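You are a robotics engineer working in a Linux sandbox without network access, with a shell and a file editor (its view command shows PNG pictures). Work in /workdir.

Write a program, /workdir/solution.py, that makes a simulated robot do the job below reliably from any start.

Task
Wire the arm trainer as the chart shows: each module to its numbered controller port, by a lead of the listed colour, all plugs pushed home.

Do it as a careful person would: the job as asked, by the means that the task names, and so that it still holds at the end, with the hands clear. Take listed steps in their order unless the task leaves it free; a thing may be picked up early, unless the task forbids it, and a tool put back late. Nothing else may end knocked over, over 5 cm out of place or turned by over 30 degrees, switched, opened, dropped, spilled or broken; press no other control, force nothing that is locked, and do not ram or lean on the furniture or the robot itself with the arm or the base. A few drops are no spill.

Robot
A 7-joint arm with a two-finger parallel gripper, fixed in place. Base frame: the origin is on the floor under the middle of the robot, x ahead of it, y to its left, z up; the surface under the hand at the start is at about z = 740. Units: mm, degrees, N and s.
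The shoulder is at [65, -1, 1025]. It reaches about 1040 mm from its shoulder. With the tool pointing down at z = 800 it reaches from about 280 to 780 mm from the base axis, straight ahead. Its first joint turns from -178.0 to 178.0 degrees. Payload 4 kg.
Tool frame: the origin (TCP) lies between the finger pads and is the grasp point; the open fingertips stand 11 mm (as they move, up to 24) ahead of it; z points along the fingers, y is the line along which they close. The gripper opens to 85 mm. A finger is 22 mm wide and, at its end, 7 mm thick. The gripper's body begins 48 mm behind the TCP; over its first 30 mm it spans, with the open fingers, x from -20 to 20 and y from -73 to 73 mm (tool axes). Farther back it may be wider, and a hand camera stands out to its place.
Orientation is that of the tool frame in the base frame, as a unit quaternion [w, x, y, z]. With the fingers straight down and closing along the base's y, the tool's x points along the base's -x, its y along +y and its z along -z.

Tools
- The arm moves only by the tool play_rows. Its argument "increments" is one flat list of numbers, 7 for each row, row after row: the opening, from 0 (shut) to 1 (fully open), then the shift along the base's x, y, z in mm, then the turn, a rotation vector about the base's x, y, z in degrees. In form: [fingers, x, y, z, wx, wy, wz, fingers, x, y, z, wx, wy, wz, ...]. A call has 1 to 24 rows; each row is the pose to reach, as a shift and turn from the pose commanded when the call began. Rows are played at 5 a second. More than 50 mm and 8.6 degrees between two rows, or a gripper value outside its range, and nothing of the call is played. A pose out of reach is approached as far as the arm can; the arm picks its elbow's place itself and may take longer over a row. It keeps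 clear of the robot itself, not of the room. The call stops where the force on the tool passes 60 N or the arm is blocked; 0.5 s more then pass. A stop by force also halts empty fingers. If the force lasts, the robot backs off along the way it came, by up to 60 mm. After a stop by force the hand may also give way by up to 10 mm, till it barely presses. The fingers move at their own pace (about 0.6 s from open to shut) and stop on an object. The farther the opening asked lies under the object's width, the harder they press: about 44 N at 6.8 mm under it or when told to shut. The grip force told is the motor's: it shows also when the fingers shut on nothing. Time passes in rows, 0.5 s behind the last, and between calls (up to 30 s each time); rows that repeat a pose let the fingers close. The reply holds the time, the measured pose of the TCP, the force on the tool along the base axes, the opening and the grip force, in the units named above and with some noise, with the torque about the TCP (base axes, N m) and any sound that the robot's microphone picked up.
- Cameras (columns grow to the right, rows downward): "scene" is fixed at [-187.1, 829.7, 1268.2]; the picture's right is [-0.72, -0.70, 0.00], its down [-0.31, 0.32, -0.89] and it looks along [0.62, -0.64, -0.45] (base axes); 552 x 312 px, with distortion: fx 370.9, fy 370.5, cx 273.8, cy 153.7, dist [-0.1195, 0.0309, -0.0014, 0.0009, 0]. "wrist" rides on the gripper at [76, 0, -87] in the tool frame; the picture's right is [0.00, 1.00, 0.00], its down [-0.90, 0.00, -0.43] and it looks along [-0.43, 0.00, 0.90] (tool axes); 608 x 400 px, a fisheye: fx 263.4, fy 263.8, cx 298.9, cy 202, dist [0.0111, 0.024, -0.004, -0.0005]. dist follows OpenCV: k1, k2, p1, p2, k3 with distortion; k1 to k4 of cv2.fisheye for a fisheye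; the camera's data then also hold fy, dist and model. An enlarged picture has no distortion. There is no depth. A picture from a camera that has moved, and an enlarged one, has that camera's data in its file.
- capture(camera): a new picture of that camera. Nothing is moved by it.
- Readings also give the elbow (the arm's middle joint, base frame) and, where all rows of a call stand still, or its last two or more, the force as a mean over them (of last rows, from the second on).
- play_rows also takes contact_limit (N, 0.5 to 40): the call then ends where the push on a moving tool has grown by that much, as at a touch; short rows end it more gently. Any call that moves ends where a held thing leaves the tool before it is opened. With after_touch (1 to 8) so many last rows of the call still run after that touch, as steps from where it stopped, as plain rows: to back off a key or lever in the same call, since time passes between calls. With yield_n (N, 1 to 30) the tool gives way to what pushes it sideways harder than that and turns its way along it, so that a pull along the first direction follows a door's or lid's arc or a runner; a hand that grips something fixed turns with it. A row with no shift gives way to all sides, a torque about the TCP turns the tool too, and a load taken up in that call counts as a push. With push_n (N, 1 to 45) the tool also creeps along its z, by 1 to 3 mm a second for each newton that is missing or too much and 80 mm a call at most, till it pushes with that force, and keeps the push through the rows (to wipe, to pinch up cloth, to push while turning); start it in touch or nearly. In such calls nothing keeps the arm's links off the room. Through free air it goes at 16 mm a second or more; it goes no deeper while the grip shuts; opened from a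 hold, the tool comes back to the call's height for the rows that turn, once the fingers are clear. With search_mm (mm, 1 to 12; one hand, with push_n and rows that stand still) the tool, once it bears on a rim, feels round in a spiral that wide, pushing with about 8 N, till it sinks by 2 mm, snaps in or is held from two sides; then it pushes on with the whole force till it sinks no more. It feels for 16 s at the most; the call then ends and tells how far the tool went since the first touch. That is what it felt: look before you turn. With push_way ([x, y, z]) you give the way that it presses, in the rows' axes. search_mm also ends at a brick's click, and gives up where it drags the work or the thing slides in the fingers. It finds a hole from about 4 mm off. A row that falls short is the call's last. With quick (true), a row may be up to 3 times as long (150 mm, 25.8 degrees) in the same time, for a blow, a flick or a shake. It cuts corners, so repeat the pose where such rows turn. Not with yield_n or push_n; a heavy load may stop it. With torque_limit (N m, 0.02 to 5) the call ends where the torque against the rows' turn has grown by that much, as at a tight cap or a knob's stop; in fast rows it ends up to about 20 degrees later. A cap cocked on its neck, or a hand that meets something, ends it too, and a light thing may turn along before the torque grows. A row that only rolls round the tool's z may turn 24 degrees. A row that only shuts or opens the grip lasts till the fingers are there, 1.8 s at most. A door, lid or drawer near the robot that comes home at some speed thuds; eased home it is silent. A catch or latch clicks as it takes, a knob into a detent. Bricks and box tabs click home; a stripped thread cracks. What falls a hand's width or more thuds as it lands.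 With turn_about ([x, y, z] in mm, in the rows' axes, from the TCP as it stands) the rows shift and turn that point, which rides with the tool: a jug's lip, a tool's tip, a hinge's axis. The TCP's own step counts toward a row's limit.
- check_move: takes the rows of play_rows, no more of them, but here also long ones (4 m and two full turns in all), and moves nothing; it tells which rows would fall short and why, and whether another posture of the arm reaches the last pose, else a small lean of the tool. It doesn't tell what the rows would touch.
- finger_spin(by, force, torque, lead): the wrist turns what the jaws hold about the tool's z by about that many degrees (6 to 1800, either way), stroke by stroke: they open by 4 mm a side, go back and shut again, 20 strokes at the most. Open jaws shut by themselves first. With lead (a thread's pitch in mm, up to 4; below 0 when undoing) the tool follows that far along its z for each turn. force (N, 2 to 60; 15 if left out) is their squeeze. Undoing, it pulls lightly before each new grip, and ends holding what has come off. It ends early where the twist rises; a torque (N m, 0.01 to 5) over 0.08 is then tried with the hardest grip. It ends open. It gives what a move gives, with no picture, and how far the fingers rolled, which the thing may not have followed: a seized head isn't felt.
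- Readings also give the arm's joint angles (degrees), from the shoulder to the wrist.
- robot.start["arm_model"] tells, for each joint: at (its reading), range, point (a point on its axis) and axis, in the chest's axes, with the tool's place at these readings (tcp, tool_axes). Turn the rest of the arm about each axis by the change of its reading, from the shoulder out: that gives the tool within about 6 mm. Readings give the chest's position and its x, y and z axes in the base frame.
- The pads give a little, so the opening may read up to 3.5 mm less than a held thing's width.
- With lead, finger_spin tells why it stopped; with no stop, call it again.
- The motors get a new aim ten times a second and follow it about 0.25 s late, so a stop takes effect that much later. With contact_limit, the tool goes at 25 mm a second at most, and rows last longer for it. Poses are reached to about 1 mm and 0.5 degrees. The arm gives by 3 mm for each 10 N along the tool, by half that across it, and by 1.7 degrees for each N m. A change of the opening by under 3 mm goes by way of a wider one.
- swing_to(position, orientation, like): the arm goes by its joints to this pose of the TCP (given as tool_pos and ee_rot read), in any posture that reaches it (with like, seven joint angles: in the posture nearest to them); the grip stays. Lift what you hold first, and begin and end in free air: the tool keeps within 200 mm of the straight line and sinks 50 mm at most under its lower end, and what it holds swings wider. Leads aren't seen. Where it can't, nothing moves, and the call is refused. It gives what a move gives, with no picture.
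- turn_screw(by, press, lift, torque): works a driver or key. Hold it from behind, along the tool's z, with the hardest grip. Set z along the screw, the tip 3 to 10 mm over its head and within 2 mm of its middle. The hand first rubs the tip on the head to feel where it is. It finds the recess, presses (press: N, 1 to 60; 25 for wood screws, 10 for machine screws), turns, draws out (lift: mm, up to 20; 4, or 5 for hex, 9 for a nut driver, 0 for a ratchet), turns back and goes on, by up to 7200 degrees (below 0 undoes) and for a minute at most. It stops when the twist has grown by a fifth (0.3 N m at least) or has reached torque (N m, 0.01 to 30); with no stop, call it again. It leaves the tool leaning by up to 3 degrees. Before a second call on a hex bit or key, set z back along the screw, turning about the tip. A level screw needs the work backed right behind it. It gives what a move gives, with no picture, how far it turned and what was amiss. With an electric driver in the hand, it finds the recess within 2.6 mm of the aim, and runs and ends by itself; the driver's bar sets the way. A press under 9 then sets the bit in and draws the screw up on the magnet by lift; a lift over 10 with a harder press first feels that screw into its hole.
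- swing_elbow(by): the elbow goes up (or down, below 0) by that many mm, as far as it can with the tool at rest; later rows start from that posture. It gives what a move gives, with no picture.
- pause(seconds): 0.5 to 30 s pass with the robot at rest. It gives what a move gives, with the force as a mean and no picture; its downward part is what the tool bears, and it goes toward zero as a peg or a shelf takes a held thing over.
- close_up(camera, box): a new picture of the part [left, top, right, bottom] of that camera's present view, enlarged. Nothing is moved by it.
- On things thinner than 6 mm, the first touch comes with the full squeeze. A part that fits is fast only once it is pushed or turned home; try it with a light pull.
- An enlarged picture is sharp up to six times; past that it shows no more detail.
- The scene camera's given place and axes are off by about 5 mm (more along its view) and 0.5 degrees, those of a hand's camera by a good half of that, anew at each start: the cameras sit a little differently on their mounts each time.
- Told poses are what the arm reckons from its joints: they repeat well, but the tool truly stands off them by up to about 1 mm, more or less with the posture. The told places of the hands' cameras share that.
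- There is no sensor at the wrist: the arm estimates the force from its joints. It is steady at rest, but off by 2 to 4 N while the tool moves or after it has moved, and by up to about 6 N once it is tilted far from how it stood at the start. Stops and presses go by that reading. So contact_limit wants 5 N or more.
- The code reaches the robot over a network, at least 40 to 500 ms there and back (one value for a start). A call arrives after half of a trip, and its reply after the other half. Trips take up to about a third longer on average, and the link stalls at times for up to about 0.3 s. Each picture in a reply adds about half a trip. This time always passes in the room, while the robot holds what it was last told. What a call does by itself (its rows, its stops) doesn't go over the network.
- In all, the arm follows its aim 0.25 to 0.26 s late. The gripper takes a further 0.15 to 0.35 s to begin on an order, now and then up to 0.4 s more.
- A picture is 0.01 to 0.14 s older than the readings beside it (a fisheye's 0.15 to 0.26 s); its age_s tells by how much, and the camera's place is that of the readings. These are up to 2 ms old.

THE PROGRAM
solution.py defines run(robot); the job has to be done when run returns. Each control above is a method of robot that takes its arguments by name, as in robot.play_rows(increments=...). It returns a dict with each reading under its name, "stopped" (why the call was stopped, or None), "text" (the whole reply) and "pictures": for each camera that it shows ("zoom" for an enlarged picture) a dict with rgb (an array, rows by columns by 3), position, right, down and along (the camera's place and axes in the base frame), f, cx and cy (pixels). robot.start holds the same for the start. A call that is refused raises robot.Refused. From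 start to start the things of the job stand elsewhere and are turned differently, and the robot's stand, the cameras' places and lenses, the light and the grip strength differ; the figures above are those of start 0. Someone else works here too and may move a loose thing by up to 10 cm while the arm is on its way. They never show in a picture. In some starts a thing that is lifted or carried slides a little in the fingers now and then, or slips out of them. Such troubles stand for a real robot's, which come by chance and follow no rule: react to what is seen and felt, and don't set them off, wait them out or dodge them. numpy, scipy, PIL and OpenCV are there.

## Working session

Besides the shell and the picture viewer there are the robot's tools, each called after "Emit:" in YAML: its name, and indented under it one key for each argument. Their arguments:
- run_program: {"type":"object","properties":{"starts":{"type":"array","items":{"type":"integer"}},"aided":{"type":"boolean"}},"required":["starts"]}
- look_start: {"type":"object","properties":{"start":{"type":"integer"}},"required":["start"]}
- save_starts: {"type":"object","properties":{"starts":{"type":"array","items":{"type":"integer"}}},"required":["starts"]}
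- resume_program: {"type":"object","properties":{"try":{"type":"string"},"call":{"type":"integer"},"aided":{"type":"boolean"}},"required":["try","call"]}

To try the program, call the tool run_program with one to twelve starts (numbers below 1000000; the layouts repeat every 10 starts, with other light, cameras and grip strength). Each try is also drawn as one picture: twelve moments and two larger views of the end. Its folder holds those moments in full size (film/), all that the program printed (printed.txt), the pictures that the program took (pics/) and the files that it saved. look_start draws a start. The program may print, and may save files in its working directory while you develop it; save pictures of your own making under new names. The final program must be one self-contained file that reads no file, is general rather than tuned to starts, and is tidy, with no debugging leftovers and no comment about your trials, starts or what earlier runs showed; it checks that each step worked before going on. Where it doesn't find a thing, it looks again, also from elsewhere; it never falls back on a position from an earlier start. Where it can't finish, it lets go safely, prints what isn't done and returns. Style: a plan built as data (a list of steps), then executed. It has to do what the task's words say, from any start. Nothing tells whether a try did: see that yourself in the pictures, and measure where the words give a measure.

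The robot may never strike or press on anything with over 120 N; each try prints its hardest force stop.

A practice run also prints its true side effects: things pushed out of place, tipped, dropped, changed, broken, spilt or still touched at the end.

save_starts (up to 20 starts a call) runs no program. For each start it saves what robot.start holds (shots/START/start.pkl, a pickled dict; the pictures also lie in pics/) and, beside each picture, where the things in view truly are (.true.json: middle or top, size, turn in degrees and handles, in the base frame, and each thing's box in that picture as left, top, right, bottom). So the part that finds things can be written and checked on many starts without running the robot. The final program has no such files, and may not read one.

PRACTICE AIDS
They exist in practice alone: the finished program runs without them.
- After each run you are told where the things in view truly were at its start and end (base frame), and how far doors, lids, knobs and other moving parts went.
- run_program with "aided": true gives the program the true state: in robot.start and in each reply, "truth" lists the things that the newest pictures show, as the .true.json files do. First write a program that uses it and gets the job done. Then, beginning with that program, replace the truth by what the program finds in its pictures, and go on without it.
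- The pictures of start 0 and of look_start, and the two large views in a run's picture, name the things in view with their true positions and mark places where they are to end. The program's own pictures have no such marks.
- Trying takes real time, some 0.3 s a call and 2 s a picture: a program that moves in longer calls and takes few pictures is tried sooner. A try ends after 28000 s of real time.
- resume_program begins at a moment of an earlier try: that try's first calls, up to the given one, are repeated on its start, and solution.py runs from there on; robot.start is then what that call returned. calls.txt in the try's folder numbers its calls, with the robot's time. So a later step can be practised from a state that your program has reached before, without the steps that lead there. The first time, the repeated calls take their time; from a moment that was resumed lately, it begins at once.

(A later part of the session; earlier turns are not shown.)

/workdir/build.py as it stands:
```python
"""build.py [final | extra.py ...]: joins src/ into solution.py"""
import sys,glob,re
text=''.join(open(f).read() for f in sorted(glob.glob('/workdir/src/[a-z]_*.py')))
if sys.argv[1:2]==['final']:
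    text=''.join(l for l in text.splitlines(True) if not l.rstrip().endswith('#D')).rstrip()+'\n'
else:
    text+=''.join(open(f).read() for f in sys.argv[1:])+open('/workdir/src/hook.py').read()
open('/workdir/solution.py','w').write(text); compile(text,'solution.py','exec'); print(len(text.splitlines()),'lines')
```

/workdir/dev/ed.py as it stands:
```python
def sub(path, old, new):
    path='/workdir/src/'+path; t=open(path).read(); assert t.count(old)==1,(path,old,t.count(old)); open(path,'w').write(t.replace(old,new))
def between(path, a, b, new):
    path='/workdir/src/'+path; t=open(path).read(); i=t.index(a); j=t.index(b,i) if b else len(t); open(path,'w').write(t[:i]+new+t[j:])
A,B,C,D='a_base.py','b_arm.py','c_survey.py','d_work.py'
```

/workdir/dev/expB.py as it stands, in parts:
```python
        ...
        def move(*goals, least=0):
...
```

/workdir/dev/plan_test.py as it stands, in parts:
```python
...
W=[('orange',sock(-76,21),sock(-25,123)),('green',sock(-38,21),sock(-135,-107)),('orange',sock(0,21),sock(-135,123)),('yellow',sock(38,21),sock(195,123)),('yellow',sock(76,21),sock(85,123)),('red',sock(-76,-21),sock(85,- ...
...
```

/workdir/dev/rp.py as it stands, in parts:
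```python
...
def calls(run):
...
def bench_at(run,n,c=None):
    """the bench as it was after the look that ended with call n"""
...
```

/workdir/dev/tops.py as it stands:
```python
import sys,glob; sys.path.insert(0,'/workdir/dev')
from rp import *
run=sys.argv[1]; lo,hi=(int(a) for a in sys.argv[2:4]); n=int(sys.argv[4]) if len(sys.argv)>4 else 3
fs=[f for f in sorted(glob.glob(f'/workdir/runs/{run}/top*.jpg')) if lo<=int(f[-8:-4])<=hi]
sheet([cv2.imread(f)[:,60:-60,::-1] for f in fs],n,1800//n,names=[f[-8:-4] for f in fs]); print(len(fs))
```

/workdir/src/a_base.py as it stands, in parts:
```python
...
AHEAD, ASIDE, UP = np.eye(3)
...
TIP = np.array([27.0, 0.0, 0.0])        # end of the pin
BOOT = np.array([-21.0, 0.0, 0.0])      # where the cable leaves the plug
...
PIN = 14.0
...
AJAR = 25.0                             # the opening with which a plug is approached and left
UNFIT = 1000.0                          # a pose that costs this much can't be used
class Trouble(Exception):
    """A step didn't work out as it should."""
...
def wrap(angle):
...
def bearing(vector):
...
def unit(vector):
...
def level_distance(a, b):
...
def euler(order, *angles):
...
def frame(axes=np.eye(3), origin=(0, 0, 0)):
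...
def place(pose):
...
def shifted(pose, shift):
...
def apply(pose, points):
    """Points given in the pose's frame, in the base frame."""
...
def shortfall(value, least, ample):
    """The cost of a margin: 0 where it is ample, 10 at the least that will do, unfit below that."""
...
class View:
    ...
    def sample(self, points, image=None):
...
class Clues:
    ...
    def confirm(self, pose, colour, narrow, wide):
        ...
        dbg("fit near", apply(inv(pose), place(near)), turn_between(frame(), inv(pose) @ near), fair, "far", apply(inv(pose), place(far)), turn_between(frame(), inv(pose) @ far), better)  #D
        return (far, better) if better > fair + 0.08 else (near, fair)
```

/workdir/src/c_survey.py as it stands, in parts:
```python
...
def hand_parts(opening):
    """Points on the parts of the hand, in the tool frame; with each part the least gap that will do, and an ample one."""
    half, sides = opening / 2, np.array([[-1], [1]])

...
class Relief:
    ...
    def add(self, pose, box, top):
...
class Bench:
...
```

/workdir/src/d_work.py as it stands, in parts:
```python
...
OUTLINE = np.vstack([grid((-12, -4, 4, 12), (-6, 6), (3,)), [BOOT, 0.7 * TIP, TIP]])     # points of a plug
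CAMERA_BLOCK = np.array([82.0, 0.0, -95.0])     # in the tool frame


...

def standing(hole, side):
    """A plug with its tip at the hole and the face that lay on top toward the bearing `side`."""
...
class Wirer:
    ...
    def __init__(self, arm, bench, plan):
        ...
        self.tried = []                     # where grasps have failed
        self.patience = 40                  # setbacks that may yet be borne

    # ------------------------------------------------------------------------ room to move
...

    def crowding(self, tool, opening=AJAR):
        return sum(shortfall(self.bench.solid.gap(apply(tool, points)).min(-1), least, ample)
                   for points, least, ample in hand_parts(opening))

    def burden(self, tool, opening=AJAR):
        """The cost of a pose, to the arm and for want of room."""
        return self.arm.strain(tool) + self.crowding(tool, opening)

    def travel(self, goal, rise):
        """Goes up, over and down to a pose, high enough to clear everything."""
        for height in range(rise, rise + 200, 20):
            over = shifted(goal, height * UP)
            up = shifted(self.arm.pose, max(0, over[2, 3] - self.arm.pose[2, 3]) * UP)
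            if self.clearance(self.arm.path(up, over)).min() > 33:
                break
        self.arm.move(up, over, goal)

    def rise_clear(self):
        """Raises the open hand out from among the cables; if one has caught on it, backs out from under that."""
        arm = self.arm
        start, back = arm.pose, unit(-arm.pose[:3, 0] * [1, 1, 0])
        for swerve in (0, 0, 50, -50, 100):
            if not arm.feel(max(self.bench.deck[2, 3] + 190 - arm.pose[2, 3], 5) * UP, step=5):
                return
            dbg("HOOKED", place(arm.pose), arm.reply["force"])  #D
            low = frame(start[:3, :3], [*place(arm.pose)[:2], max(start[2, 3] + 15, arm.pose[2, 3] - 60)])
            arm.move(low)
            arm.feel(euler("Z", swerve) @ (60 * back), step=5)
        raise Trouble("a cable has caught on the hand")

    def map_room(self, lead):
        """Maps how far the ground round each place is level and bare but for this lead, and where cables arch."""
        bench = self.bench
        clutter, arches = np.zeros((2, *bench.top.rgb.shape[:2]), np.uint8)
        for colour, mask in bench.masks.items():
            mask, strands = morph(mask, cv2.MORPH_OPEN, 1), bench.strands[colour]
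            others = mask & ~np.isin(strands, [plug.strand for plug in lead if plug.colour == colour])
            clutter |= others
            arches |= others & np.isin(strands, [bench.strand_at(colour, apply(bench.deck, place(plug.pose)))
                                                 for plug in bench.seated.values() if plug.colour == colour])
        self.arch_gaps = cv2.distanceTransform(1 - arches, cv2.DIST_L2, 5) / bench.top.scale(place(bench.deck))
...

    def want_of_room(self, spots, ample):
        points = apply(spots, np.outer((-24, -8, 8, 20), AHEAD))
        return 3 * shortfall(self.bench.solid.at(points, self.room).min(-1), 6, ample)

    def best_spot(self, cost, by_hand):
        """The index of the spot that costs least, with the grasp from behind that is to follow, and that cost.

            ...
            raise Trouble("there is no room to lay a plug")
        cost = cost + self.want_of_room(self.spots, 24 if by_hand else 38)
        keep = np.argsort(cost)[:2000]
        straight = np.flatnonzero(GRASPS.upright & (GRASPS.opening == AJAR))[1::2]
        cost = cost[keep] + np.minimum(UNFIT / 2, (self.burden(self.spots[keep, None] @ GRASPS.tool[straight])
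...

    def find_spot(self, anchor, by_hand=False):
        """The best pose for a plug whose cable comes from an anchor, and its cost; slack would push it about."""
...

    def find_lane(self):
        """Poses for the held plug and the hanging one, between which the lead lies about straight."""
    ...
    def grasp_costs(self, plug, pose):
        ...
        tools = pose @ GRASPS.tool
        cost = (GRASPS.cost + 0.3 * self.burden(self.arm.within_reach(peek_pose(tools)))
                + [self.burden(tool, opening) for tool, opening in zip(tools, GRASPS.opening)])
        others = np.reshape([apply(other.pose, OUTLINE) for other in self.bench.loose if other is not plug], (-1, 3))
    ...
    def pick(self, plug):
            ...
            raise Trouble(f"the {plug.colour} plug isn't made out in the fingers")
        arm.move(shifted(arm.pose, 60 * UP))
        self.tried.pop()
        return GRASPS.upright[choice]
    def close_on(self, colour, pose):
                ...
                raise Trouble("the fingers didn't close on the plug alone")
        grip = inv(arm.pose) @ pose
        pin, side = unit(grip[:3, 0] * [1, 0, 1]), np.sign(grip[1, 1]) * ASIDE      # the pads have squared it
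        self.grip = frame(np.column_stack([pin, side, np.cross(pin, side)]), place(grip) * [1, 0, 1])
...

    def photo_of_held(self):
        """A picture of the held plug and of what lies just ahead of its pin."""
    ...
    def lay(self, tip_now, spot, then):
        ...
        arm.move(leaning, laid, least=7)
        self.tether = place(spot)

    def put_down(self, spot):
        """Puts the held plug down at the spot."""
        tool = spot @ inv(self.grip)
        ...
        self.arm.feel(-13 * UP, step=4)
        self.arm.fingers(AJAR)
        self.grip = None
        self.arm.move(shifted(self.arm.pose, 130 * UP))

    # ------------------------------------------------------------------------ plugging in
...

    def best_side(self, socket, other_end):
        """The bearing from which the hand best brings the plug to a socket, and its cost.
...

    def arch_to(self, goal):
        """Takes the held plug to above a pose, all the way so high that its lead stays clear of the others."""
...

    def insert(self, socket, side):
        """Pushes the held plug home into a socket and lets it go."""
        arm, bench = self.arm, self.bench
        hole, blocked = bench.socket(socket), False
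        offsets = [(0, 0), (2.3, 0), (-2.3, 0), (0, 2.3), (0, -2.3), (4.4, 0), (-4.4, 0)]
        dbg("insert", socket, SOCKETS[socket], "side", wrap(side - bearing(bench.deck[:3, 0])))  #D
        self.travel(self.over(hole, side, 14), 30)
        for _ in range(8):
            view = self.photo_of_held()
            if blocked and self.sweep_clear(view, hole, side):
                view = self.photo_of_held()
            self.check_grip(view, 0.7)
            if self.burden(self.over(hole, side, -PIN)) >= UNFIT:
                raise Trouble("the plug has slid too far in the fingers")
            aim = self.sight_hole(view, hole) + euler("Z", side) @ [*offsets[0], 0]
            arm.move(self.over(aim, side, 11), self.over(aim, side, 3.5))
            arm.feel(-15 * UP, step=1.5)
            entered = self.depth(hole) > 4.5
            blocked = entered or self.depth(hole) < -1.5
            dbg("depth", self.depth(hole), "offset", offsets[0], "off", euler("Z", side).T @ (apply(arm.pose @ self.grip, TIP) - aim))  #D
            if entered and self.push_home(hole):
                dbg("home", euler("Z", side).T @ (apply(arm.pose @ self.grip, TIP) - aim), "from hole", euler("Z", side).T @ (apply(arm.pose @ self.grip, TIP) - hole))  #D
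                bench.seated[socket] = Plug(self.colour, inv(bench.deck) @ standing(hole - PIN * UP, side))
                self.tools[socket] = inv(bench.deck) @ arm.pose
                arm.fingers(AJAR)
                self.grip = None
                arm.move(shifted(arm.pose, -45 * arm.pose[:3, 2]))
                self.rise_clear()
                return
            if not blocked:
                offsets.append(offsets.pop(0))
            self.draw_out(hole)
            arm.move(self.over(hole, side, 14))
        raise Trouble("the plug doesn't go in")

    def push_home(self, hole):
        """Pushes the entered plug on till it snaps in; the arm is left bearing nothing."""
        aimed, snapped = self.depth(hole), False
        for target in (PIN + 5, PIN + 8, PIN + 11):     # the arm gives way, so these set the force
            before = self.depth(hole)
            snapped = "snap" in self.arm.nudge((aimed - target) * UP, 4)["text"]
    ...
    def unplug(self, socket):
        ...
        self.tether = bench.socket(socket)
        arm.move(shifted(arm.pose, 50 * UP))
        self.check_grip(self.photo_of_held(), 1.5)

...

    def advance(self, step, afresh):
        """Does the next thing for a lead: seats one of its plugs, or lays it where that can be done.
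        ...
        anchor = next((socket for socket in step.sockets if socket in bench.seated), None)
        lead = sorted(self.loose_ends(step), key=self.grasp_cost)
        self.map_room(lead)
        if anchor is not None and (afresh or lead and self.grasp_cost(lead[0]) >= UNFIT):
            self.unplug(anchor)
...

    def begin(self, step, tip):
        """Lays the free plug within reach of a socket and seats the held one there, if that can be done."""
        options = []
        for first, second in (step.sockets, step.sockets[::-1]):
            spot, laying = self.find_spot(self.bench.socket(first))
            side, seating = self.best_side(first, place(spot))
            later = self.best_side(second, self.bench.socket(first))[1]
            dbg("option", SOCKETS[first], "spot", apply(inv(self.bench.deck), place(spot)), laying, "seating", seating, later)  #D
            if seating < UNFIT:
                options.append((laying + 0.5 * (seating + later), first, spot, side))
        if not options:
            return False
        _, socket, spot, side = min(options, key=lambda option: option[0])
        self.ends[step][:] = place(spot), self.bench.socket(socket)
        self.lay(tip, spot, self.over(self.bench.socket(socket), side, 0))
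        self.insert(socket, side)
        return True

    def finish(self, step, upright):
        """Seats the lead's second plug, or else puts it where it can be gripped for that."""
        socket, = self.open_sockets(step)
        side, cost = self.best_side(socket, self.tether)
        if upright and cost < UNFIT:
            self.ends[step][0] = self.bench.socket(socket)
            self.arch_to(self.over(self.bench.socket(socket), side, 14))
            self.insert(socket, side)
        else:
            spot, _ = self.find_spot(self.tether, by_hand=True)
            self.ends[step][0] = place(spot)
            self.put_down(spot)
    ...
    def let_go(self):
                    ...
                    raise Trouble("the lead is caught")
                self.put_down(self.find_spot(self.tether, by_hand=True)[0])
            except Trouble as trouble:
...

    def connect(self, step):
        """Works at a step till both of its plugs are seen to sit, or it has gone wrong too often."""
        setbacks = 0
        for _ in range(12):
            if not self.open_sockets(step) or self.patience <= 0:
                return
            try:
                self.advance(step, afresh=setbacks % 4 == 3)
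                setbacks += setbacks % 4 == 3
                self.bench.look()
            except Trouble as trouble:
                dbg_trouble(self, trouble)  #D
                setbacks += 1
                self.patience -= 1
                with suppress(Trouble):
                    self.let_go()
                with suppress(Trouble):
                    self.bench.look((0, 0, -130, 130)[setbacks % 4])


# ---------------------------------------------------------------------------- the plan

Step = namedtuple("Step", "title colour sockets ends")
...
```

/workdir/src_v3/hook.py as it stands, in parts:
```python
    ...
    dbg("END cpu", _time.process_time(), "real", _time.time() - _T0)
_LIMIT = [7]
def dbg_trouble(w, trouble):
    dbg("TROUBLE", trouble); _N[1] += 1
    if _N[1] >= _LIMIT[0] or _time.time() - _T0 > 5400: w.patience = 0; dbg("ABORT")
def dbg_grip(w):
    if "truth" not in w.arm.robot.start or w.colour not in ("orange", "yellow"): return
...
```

```bash
cd /workdir; cp -r src src_v4; cat > dev/e20.py <<'E'
from ed import *
sub(A,'return (far, better) if better > fair + 0.08 else (near, fair)','return (far, better) if better > fair + 0.08 + max(0.93 - better, 0) else (near, fair)')
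sub(D,'''CAMERA_BLOCK = np.array([82.0, 0.0, -95.0])     # in the tool frame
''','''HOOKS = np.array([[82.0, 0.0, -95.0], [-54.0, 0.0, -100.0]])    # what stands out from the hand: its camera and a stub
SIDES = np.arange(0, 360, 10)
''')
sub(D,'''def standing(hole, side):''','''def squared(grip):
    """How a plug sits in the tool once the pads have squared it."""
    pin, side = unit(grip[..., :3, 0] * [1, 0, 1]), np.sign(grip[..., 1:2, 1]) * ASIDE
    return frame(np.stack([pin, side, np.cross(pin, side)], -1), place(grip) * [1, 0, 1])


def standing(hole, side):''')
sub(D,'''        self.patience = 40                  # setbacks that may yet be borne
''','''        self.used = []                      # where plugs of the present lead were laid, and whether by hand
        self.patience = 110                 # how often a plug may yet be taken up
''')
between(D,'    def crowding(self','    def burden(','''    def crowding(self, tool, opening=AJAR):
        """The cost of a pose for want of room; a tight one is a last resort."""
        cost = 0
        for points, tight, ample in hand_parts(opening):
            gap = self.bench.solid.gap(apply(tool, points)).min(-1)
            cost += np.minimum(shortfall(gap, tight, ample), 60 + 15 * (tight - gap).clip(0)) + UNFIT * (gap < tight - 3)
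        return cost

    def snagging(self, tools):
        """The cost of poses in which the hand could get under an arching cable."""
        hooks = apply(tools, HOOKS)
        height = hooks[..., 2] - self.bench.deck[2, 3]
        columns = hooks.reshape(-1, 1, 3) + np.outer((5, 20, 35, 50), UP)
        gaps = self.bench.top.sample(columns, self.arch_gaps).min(1).reshape(height.shape)
        return 45 * (np.clip((35 - gaps) / 20, 0, 1) * np.clip((135 - height) / 30, 0, 1) * (height > 20)).max(-1)

''')
between(D,'    def rise_clear(','    def map_room(','''    def rise_clear(self):
        """Raises the open hand out from among the cables; if one has caught on it, backs off the way that it pulls."""
        arm = self.arm
        start = arm.pose
        for swerve in (0, 60, -60, 120, -120, 180):
            before = np.array(arm.reply["force"])
            if not arm.feel(max(self.bench.deck[2, 3] + 180 - arm.pose[2, 3], 5) * UP, step=5, limit=5):
                return
            pull = unit((arm.reply["force"] - before) * [1, 1, 0])
            dbg("HOOKED", place(arm.pose), arm.reply["force"], before)  #D
            arm.move(frame(start[:3, :3], [*place(arm.pose)[:2], start[2, 3]]), start)
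            arm.feel(euler("Z", swerve) @ (45 * pull), step=5, limit=5)
        raise Trouble("a cable has caught on the hand")

    def lift(self):
        """Lifts the held plug a little; if something holds the hand back, the plug is left where it was."""
        start = self.arm.pose
        if self.arm.feel(60 * UP, step=5):
            self.arm.move(start)
            self.grip = None
            raise Trouble("a cable has caught on the hand")

''')
sub(D,'''        cost = cost + self.want_of_room(self.spots, 24 if by_hand else 38)
''','''        cost = cost + self.want_of_room(self.spots, 24 if by_hand else 38)
        cost += sum(15 * (level_distance(place(self.spots), point) < 40) for point, how in self.used if how == by_hand)
''')
between(D,'    def find_spot(','    def find_lane(','''    def tether_costs(self, anchor):
        """The cost of each spot for a plug whose cable comes from an anchor; slack would push it about."""
        bend = apply(self.spots, 2.5 * BOOT)
        route = 2.5 * norm(BOOT) + level_distance(bend, anchor)
        slant = wrap(bearing(bend - anchor) - bearing(self.spots[:, :3, 0]))
        slack = np.maximum(228 - level_distance(place(self.spots), anchor), 0)
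        return shortfall(-route, -252, -238) + (slack / 22) ** 2 + (slant / 20) ** 2

    def find_spot(self):
        """The best pose in which to put the held plug down, with its cable as it comes."""
        return self.spots[self.best_spot(0.5 * self.tether_costs(self.tether), by_hand=True)[0]]

''')
sub(D,'''        cost = (GRASPS.cost + 0.3 * self.burden(self.arm.within_reach(peek_pose(tools)))
''','''        cost = (GRASPS.cost + self.prospects + self.snagging(tools)
                + 0.3 * self.burden(self.arm.within_reach(peek_pose(tools)))
''')
sub(D,'''        arm.move(shifted(arm.pose, 60 * UP))
        self.tried.pop()''','''        self.lift()
        self.tried.pop()''')
between(D,'        grip = inv(arm.pose) @ pose\n','    def photo_of_held','''        self.colour, self.grip = colour, squared(inv(arm.pose) @ pose)

''')
sub(D,'''        self.tether = place(spot)

    def put_down''','''        self.tether = place(spot)
        self.used.append((place(spot), False))

    def put_down''')
sub(D,'''        self.arm.fingers(AJAR)
        self.grip = None
        self.arm.move(shifted(self.arm.pose, 130 * UP))
''','''        self.arm.fingers(min((45, 35, AJAR), key=lambda opening: self.crowding(tool, opening) // 15))
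        self.grip = None
        self.used.append((place(spot), True))
        self.rise_clear()
''')
between(D,'    def best_side(','    def arch_to(','''    def side_costs(self, socket, grip):
        """The cost of bringing a plug in this grip to a socket, with the hand on each of the sides."""
        seated = standing(self.bench.socket(socket) - PIN * UP, SIDES) @ inv(grip)
        return np.maximum(self.burden(seated), self.arm.strain(shifted(seated, 80 * UP))) + self.snagging(seated)

    def best_side(self, socket, other_end, failed=()):
        """The bearing from which the hand best brings the held plug to a socket, and its cost.

        The cable leaves on the far side, which should be toward its other end.
        """
        astray = abs(wrap(SIDES - bearing(self.bench.socket(socket) - other_end)[..., None]))
        cost = (self.side_costs(socket, self.grip) + (astray / 30) ** 2 + 0.5 * np.clip(astray - 100, 0, 40)
                + sum(40 * np.exp(-(wrap(SIDES - side) / 30) ** 2) for side in failed))
        return SIDES[cost.argmin(-1)], cost.min(-1)

''')
between(D,'    def insert(','    def push_home(','''    def insert(self, socket, side):
        """Pushes the held plug home into a socket, from another side if need be, and lets it go."""
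        arm, bench = self.arm, self.bench
        hole, failed = bench.socket(socket), []
        self.travel(self.over(hole, side, 14), 30)
        while not self.seat(socket, side):
            failed.append(side)
            side, cost = self.best_side(socket, self.tether, failed)
            if len(failed) > 2 or cost >= UNFIT:
                raise Trouble("the plug doesn't go in")
            self.lift()
            self.arch_to(self.over(hole, side, 14))
            self.travel(self.over(hole, side, 14), 30)
        bench.seated[socket] = Plug(self.colour, inv(bench.deck) @ standing(hole - PIN * UP, side))
        self.tools[socket] = inv(bench.deck) @ arm.pose
        arm.fingers(AJAR)
        self.grip = None
        arm.feel(-45 * arm.pose[:3, 2], step=5, limit=5)
        self.rise_clear()

    def seat(self, socket, side):
        """Aims the pin at the hole, and round it if it misses, and pushes; tells whether the plug snapped in."""
        arm, hole = self.arm, self.bench.socket(socket)
        offsets = [(0.6, 0), (2.9, 0), (-1.7, 0), (0.6, 2.3), (0.6, -2.3), (5, 0), (-3.8, 0)]
        blocked = 0         # times in a row that something was in the way
        dbg("insert", socket, SOCKETS[socket], "side", wrap(side - bearing(self.bench.deck[:3, 0])), "cost", self.side_costs(socket, self.grip)[side // 10], "snag", self.snagging(self.over(hole, side, -PIN)[None]))  #D
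        for _ in range(8):
            view = self.photo_of_held()
            if blocked and self.sweep_clear(view, hole, side):
                view = self.photo_of_held()
            elif blocked > 1:
                break
            self.check_grip(view, 0.7)
            if not offsets or blocked > 3 or self.burden(self.over(hole, side, -PIN)) >= UNFIT:
                break
            aim = self.sight_hole(view, hole) + euler("Z", side) @ [*offsets[0], 0]
            arm.move(self.over(aim, side, 11), self.over(aim, side, 3.5))
            arm.feel(-15 * UP, step=1.5)
            entered = self.depth(hole) > 4.5
            blocked = blocked + 1 if entered or self.depth(hole) < -1.5 else 0
            dbg("depth", self.depth(hole), "offset", offsets[0], "off", euler("Z", side).T @ (apply(arm.pose @ self.grip, TIP) - aim))  #D
            if entered and self.push_home(hole):
                dbg("home", euler("Z", side).T @ (apply(arm.pose @ self.grip, TIP) - aim), "from hole", euler("Z", side).T @ (apply(arm.pose @ self.grip, TIP) - hole))  #D
                return True
            if not blocked:
                offsets.pop(0)
            self.draw_out(hole)
            arm.move(self.over(hole, side, 14))
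        return False

''')
sub(D,'''        arm.move(shifted(arm.pose, 50 * UP))
        self.check_grip(self.photo_of_held(), 1.5)''','''        self.lift()
        self.check_grip(self.photo_of_held(), 1.5)''')
sub(D,'''        lead = sorted(self.loose_ends(step), key=self.grasp_cost)
        self.map_room(lead)
''','''        lead = self.loose_ends(step)
        self.map_room(lead)
        self.weigh_grips(step)
        lead.sort(key=self.grasp_cost)
''')
sub(D,'''    def advance(self, step, afresh):''','''    def weigh_grips(self, step):
        """Works out how much worse than the best each grip from behind will do at the step's sockets."""
        grips = squared(inv(GRASPS.tool[GRASPS.upright]))[:, None]
        costs = np.min([self.side_costs(socket, grips).min(-1) for socket in self.open_sockets(step)], 0)
        self.prospects = np.zeros(len(GRASPS.cost))
        self.prospects[GRASPS.upright] = np.minimum(0.7 * (costs - costs.min()), 70)

    def advance(self, step, afresh):''')
between(D,'    def begin(','    def finish(','''    def begin(self, step, tip):
        """Lays the free plug within reach of a socket and seats the held one there, if that can be done."""
        options, points = [], place(self.spots)
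        for first, second in (step.sockets, step.sockets[::-1]):
            hole = self.bench.socket(first)
            sides, seating = self.best_side(first, points)
            # A cable that has to bend round from the far side draws the laid plug toward the socket.
            drag = np.clip(abs(wrap(sides - bearing(hole - points))) - 45, 0, 90)
            dragged = shifted(self.spots, drag[:, None] * unit(hole - points))
            index, cost = self.best_spot(self.tether_costs(hole) + 0.7 * seating + drag / 10
                                         + np.minimum(self.want_of_room(dragged, 38), 40) * np.minimum(drag / 20, 1),
                                         by_hand=False)
            later = min(self.best_side(second, hole)[1], 200)
            dbg("option", SOCKETS[first], "spot", apply(inv(self.bench.deck), points[index]), cost, "side", wrap(sides[index] - bearing(self.bench.deck[:3, 0])), "drag", drag[index], "seating", seating[index], later)  #D
            if seating[index] < UNFIT:
                options.append((cost + 0.7 * later, first, self.spots[index], sides[index]))
        if not options:
            return False
        _, socket, spot, side = min(options, key=lambda option: option[0])
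        self.ends[step][:] = place(spot), self.bench.socket(socket)
        self.lay(tip, spot, self.over(self.bench.socket(socket), side, 0))
        self.insert(socket, side)
        return True

''')
sub(D,'''            spot, _ = self.find_spot(self.tether, by_hand=True)
''','''            spot = self.find_spot()
''')
sub(D,'self.put_down(self.find_spot(self.tether, by_hand=True)[0])','self.put_down(self.find_spot())')
between(D,'    def connect(','# ---------------------------------------------------------------------------- the plan','''    def connect(self, step):
        """Works at a step till both of its plugs are seen to sit, or it has gone wrong too often."""
        self.used, stalled = [], 0
        for _ in range(12):
            left = self.open_sockets(step)
            dbg_round(self)  #D
            if not left or self.patience <= 0:
                return
            self.patience -= 1
            try:
                self.advance(step, afresh=stalled % 5 == 4)
                self.bench.look()
            except Trouble as trouble:
                dbg_trouble(self, trouble)  #D
                with suppress(Trouble):
                    self.let_go()
                with suppress(Trouble):
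                    self.bench.look((0, 0, -130, 130)[stalled % 4])
            stalled = stalled + 1 if self.open_sockets(step) == left else 0


''')
sub(C,'with each part the least gap that will do, and an ample one.','with each part the gap that is tight, and an ample one.')
sub('hook.py','''    if _N[1] >= _LIMIT[0] or _time.time() - _T0 > 5400: w.patience = 0; dbg("ABORT")
''','''    if _N[1] >= _LIMIT[0]: w.patience = 0; dbg("ABORT")
def dbg_round(w):
    if _time.time() - _T0 > _LIMIT[1] and w.patience > 0: w.patience = 0; dbg("ABORT")
''')
sub('hook.py','_LIMIT = [7]','_LIMIT = [9, 4700]')
E
cd dev && python e20.py && cd .. && python build.py && cat dev/plan_test.py dev/first.py
```

```text
1744 lines
import sys,time; sys.path.insert(0,'/workdir/dev')
from rp import *
S.dbg=lambda *a: print('   ',*map(S._fmt,a)) if a[0] in ('option','lane','chart') else None
S.dbg2=lambda *a:None; S.dbg_top=lambda b:None
def sock(u,v): return int(norm(S.SOCKETS[:,:2]-[u,v],axis=1).argmin())
W=[('orange',sock(-76,21),sock(-25,123)),('green',sock(-38,21),sock(-135,-107)),('orange',sock(0,21),sock(-135,123)),('yellow',sock(38,21),sock(195,123)),('yellow',sock(76,21),sock(85,123)),('red',sock(-76,-21),sock(85,-107)),('blue',sock(-38,-21),sock(-135,8)),('green',sock(0,-21),sock(-25,-107)),('blue',sock(38,-21),sock(195,8)),('red',sock(76,-21),sock(195,-107))]
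if __name__=='__main__':
  for s in (21,24,26,28):
    run=f'012_start{s}'; c=calls(run)
    n=min(int(f[3:7]) for f in os.listdir(f'/workdir/runs/{run}') if f.startswith('top'))
    b=bench_at(run,n,c)
    k=[i for i in range(n+1,n+5) if c[i][0]=='close_up'][:2]
    bars=S.chart_bars(view(c,k[0]),b.gains,10); S.chart_layout(bars); print([x[0][0] for x in bars])
    t=time.time(); plan=S.make_plan(b,W); print(s,[(p.title[4:6],*S.apply(inv(b.deck),p.ends[0])[:2].round().astype(int).tolist()) for p in plan],round(time.time()-t,1))
    w=S.Wirer(b.arm,b,plan)
    step=plan[0]; lead=sorted(w.loose_ends(step),key=w.grasp_cost); w.map_room(lead)
    ch=w.grasp_costs(lead[0],lead[0].pose).argmin(); w.grip=inv(S.GRASPS.tool[ch]); b.arm.pose=S.shifted(lead[0].pose@S.GRASPS.tool[ch],60*S.UP)
    def mv(*g,least=0):
        for x in g: print('      move',S.apply(inv(b.deck),S.place(x)).round(),S.wrap(S.tilt_and_spin(x)[1]-S.bearing(b.deck[:3,0])).round(),norm(S.tilt_and_spin(x)[0]).round(),b.arm.strain(x).round(),len(b.arm.path(b.arm.pose,x,least))); b.arm.pose=x
    b.arm.move=mv; w.insert=lambda *a:None
    t=time.time(); w.begin(step,S.apply(lead[1].pose,0.6*S.TIP)); print(time.time()-t)
    t=time.time(); print([ (S.apply(inv(b.deck),S.place(x)).round(),S.wrap(S.bearing(x[:3,0])-S.bearing(b.deck[:3,0])).round()) for x in w.find_lane()],time.time()-t)
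_mp = make_plan
def make_plan(bench, wiring):
    plan = _mp(bench, wiring)
    dbg("PLAN", [s.title[4:6] for s in plan])
    return plan[:4]
```

```bash
cd /workdir; wc -l src/* src_v4/* 2>/dev/null; grep -n "    def " src/d_work.py | awk '{print $3}' | cut -d'(' -f1 | sort | uniq -d
```

```text
   381 src/a_base.py
   185 src/b_arm.py
   405 src/c_survey.py
   714 src/d_work.py
    59 src/hook.py
   381 src_v4/a_base.py
   185 src_v4/b_arm.py
   405 src_v4/c_survey.py
   651 src_v4/d_work.py
    57 src_v4/hook.py
  3423 total
```

```bash
cd /workdir; cat > dev/begins.py <<'E'
"""begins.py RUN...: what `begin` would choose at each recorded step start"""
import sys,re,glob,time; sys.path.insert(0,'/workdir/dev')
from rp import *
from plan_test import W
def f(*a):
    if a[0]=='option': print('      first',a[1][:2],'spot',a[3][:2].round(),'cost %.0f side %.0f drag %.0f seating %.0f later %.0f'%(a[4],a[6],a[8],a[10],a[11]))
S.dbg=f
for run in sys.argv[1:]:
    c=calls(run); seen=set(); print(run)
    for l in open(f'/workdir/runs/{run}/log.txt'):
        m=re.match(r'\[(\d+)\] STEP row (\d+) .*\] (\[\[.*\]\])$',l)
        if not m or m[2] in seen: continue
        seen.add(m[2]); tops=sorted(int(x[-8:-4]) for x in glob.glob(f'/workdir/runs/{run}/top*.jpg')); n=max(t for t in tops if t<=int(m[1]))
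        b=bench_at(run,n,c); colour,*socks=W[int(m[2])-1]; ends=S.apply(b.deck,eval(m[3]))
        step=S.Step('x',colour,tuple(socks),tuple(map(tuple,ends))); w=S.Wirer(b.arm,b,[step]); t=time.time()
        lead=w.loose_ends(step); w.map_room(lead); w.weigh_grips(step); lead.sort(key=w.grasp_cost)
        if not lead: continue
        g=w.grasp_costs(lead[0],lead[0].pose); print(' row',m[2],'grasp',g.argmin(),g.min().round(),'prospects',w.prospects[:20:5].round())
        w.grip=S.squared(inv(S.GRASPS.tool[g.argmin() if g.argmin()<20 else 5])); w.lay=w.insert=lambda *a:None
        w.begin(step,None)
    print(time.time()-t)
E
python dev/begins.py 013_start31 013_start35 2>&1 | cut -c1-150
```

```text
013_start31
 row 8 grasp 5 0.0 prospects [0. 0. 0. 0.]
      first [  0. -21.] spot [-153.  -21.] cost 38 side 5 drag 0 seating 0 later 8
      first [ -25. -107.] spot [34. 11.] cost 42 side -175 drag 14 seating 6 later 4
 row 5 grasp 5 6.0 prospects [0. 0. 0. 0.]
      first [76. 21.] spot [-153.  -21.] cost 29 side -15 drag 0 seating 1 later 11
      first [ 85. 123.] spot [323.  76.] cost 35 side 175 drag 0 seating 2 later 0
 row 1 grasp 10 2.0 prospects [0. 0. 0. 0.]
      first [-76.  21.] spot [-297.   73.] cost 13 side -25 drag 0 seating 4 later 18
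      first [-25. 123.] spot [-271.   81.] cost 46 side -15 drag 0 seating 11 later 1
 row 6 grasp 18 33.0 prospects [0. 0. 0. 0.]
      first [-76. -21.] spot [-280.   72.] cost 19 side -65 drag 0 seating 8 later 5
      first [  85. -107.] spot [-60. -14.] cost 37 side -5 drag 0 seating 5 later 2
 row 7 grasp 7 7.0 prospects [0. 0. 0. 3.]
      first [-38. -21.] spot [-135.  114.] cost 49 side -75 drag 0 seating 5 later 3
      first [-135.    8.] spot [-349.  -97.] cost 1 side 15 drag 0 seating 0 later 8
 row 4 grasp 27 127.0 prospects [0. 0. 0. 0.]
      first [38. 21.] spot [271. -59.] cost 44 side -145 drag 8 seating 9 later 9
      first [195. 123.] spot [313. -84.] cost 30 side 175 drag 10 seating 24 later 6
 row 10 grasp 5 0.0 prospects [0. 0. 0. 0.]
      first [ 76. -21.] spot [305. -59.] cost 8 side -155 drag 0 seating 1 later 0
      first [ 195. -107.] spot [372. -77.] cost 15 side -155 drag 0 seating 14 later 4
 row 2 grasp 27 56.0 prospects [0. 1. 2. 4.]
      first [-38.  21.] spot [-280.   73.] cost 50 side -65 drag 8 seating 37 later 5
      first [-135. -107.] spot [-366.  -79.] cost 9 side -25 drag 0 seating 8 later 34
 row 3 grasp 117 100.0 prospects [0. 2. 3. 5.]
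      first [ 0. 21.] spot [-33.  97.] cost 127 side -15 drag 6 seating 46 later 4
      first [-135.  123.] spot [-365.   74.] cost 4 side 5 drag 0 seating 5 later 44
 row 9 grasp 34 125.0 prospects [0. 0. 0. 0.]
      first [ 38. -21.] spot [-34.  96.] cost 57 side -75 drag 0 seating 0 later 2
      first [195.   8.] spot [365. 136.] cost 5 side -85 drag 13 seating 4 later 10
0.853379487991333
013_start35
 row 8 grasp 5 3.0 prospects [0. 0. 0. 0.]
      first [  0. -21.] spot [-153.  -22.] cost 38 side 5 drag 0 seating 0 later 8
      first [ -25. -107.] spot [-153.  -22.] cost 44 side -5 drag 0 seating 1 later 3
 row 6 grasp 5 0.0 prospects [0. 0. 0. 0.]
      first [-76. -21.] spot [-306.  -72.] cost 10 side 15 drag 0 seating 0 later 1
      first [  85. -107.] spot [-51.  11.] cost 22 side -5 drag 0 seating 1 later 0
 row 1 grasp 5 0.0 prospects [0. 0. 0. 0.]
      first [-76.  21.] spot [-305.   64.] cost 8 side -15 drag 0 seating 0 later 8
      first [-25. 123.] spot [51. -6.] cost 32 side 175 drag 9 seating 4 later 3
 row 7 grasp 7 2.0 prospects [0. 0. 0. 2.]
      first [-38. -21.] spot [-280.  -47.] cost 19 side 5 drag 0 seating 4 later 2
      first [-135.    8.] spot [-356.   30.] cost 2 side 5 drag 0 seating 0 later 4
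 row 2 grasp 27 56.0 prospects [0. 0. 0. 3.]
      first [-38.  21.] spot [-280.   72.] cost 20 side -5 drag 0 seating 0 later 5
      first [-135. -107.] spot [-339.   13.] cost 11 side -35 drag 0 seating 8 later 3
 row 3 grasp 20 63.0 prospects [0. 0. 1. 0.]
      first [ 0. 21.] spot [-127.   54.] cost 75 side -15 drag 0 seating 0 later 3
      first [-135.  123.] spot [-364.   72.] cost 1 side 5 drag 0 seating 0 later 1
 row 5 grasp 5 9.0 prospects [0. 0. 1. 3.]
      first [76. 21.] spot [306.  77.] cost 15 side 125 drag 24 seating 8 later 12
      first [ 85. 123.] spot [314.  69.] cost 11 side 165 drag 0 seating 5 later 1
 row 10 grasp 28 59.0 prospects [0. 0. 0. 0.]
      first [ 76. -21.] spot [297.  85.] cost 23 side -85 drag 24 seating 5 later 0
      first [ 195. -107.] spot [ 373. -144.] cost 11 side 155 drag 0 seating 8 later 12
 row 4 grasp 35 57.0 prospects [0. 0. 0. 0.]
      first [38. 21.] spot [272.  60.] cost 51 side 175 drag 0 seating 48 later 9
      first [195. 123.] spot [374.  77.] cost 7 side 175 drag 0 seating 2 later 50
 row 9 grasp 35 57.0 prospects [0. 0. 0. 0.]
      first [ 38. -21.] spot [280. -16.] cost 67 side -85 drag 49 seating 10 later 2
      first [195.   8.] spot [374.  60.] cost 12 side -85 drag 34 seating 7 later 8
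0.8660149574279785
```

```bash
cd /workdir; cat > dev/e21.py <<'E'
from ed import *
between(D,'    def want_of_room(','    def best_spot(','''    def want_of_room(self, spots, ample):
        """The cost of spots for being narrow; from a ledge on the trainer a plug would fall between its parts."""
        room = self.bench.solid.at(apply(spots, np.outer((-24, -8, 8, 20), AHEAD)), self.room).min(-1)
        return 3 * shortfall(room, 6, ample) + 60 * (room < 0.45 * ample) * (spots[:, 2, 3] > self.bench.deck[2, 3])

''')
sub(D,'np.minimum(self.want_of_room(dragged, 38), 40)','np.minimum(self.want_of_room(dragged, 38), 60)')
E
cd dev && python e21.py && cd .. && python build.py; python dev/begins.py 013_start31 013_start36 2>&1 | cut -c1-150; python dev/tops.py 013_start31 0 200 2
```

```text
1745 lines
013_start31
 row 8 grasp 5 0.0 prospects [0. 0. 0. 0.]
      first [  0. -21.] spot [-127.   55.] cost 65 side -35 drag 0 seating 0 later 8
      first [ -25. -107.] spot [34. 11.] cost 42 side -175 drag 14 seating 6 later 4
 row 5 grasp 5 6.0 prospects [0. 0. 0. 0.]
      first [76. 21.] spot [314.  -0.] cost 34 side 175 drag 0 seating 0 later 11
      first [ 85. 123.] spot [323.  76.] cost 35 side 175 drag 0 seating 2 later 0
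 row 1 grasp 10 2.0 prospects [0. 0. 0. 0.]
      first [-76.  21.] spot [-297.   73.] cost 13 side -25 drag 0 seating 4 later 18
      first [-25. 123.] spot [-271.   81.] cost 46 side -15 drag 0 seating 11 later 1
 row 6 grasp 18 33.0 prospects [0. 0. 0. 0.]
      first [-76. -21.] spot [-280.   72.] cost 19 side -65 drag 0 seating 8 later 5
      first [  85. -107.] spot [-60. -14.] cost 37 side -5 drag 0 seating 5 later 2
 row 7 grasp 7 7.0 prospects [0. 0. 0. 3.]
      first [-38. -21.] spot [-254.   64.] cost 70 side -75 drag 9 seating 8 later 3
      first [-135.    8.] spot [-349.  -97.] cost 1 side 15 drag 0 seating 0 later 8
 row 4 grasp 27 127.0 prospects [0. 0. 0. 0.]
      first [38. 21.] spot [271. -59.] cost 44 side -145 drag 8 seating 9 later 9
      first [195. 123.] spot [313. -84.] cost 30 side 175 drag 10 seating 24 later 6
 row 10 grasp 5 0.0 prospects [0. 0. 0. 0.]
      first [ 76. -21.] spot [305. -59.] cost 8 side -155 drag 0 seating 1 later 0
      first [ 195. -107.] spot [372. -77.] cost 15 side -155 drag 0 seating 14 later 4
 row 2 grasp 27 56.0 prospects [0. 1. 2. 4.]
      first [-38.  21.] spot [-280.   73.] cost 50 side -65 drag 8 seating 37 later 5
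      first [-135. -107.] spot [-366.  -79.] cost 9 side -25 drag 0 seating 8 later 34
 row 3 grasp 117 100.0 prospects [0. 2. 3. 5.]
      first [ 0. 21.] spot [127.  53.] cost 188 side 165 drag 0 seating 53 later 4
      first [-135.  123.] spot [-365.   74.] cost 4 side 5 drag 0 seating 5 later 44
 row 9 grasp 34 125.0 prospects [0. 0. 0. 0.]
      first [ 38. -21.] spot [280. -16.] cost 90 side -75 drag 58 seating 14 later 2
      first [195.   8.] spot [365. 136.] cost 5 side -85 drag 13 seating 4 later 10
0.6509742736816406
013_start36
 row 8 grasp 5 1.0 prospects [0. 0. 0. 0.]
      first [  0. -21.] spot [-127.   55.] cost 65 side -36 drag 0 seating 0 later 9
      first [ -25. -107.] spot [51. 11.] cost 45 side 174 drag 18 seating 7 later 4
 row 6 grasp 5 0.0 prospects [0. 0. 0. 0.]
      first [-76. -21.] spot [-306.  -71.] cost 8 side 4 drag 0 seating 0 later 2
      first [  85. -107.] spot [-59.  20.] cost 23 side -16 drag 0 seating 2 later 0
 row 1 grasp 5 0.0 prospects [0. 0. 0. 0.]
      first [-76.  21.] spot [-305.   66.] cost 8 side -16 drag 0 seating 0 later 17
      first [-25. 123.] spot [51. -6.] cost 37 side 174 drag 9 seating 5 later 2
 row 7 grasp 7 2.0 prospects [0. 0. 0. 0.]
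      first [-38. -21.] spot [-281.  -45.] cost 18 side 4 drag 0 seating 5 later 3
      first [-135.    8.] spot [-365.   23.] cost 1 side 4 drag 0 seating 0 later 4
 row 2 grasp 20 62.0 prospects [0. 0. 3. 4.]
      first [-38.  21.] spot [-279.   73.] cost 20 side -6 drag 0 seating 0 later 6
      first [-135. -107.] spot [-366.  -78.] cost 5 side -16 drag 0 seating 2 later 4
 row 3 grasp 108 80.0 prospects [0. 0. 1. 0.]
      first [ 0. 21.] spot [-127.   55.] cost 69 side -16 drag 0 seating 0 later 4
      first [-135.  123.] spot [-364.   74.] cost 13 side -36 drag 3 seating 18 later 1
 row 5 grasp 5 6.0 prospects [0. 0. 1. 3.]
      first [76. 21.] spot [298. 118.] cost 32 side -76 drag 36 seating 8 later 19
      first [ 85. 123.] spot [306.  76.] cost 16 side 164 drag 0 seating 12 later 1
 row 10 grasp 28 59.0 prospects [0. 0. 0. 0.]
      first [ 76. -21.] spot [298.  84.] cost 24 side -86 drag 24 seating 5 later 5
      first [ 195. -107.] spot [ 381. -137.] cost 11 side 154 drag 0 seating 8 later 29
 row 4 grasp 76 67.0 prospects [0. 2. 2. 1.]
      first [38. 21.] spot [281.  84.] cost 60 side -96 drag 25 seating 14 later 36
      first [195. 123.] spot [375. 126.] cost 35 side -76 drag 58 seating 32 later 11
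 row 9 grasp 106 72.0 prospects [0. 0. 0. 0.]
      first [ 38. -21.] spot [-127.   55.] cost 80 side -76 drag 6 seating 3 later 5
      first [195.   8.] spot [349. 135.] cost 13 side -86 drag 10 seating 3 later 8
0.6730589866638184
9
```

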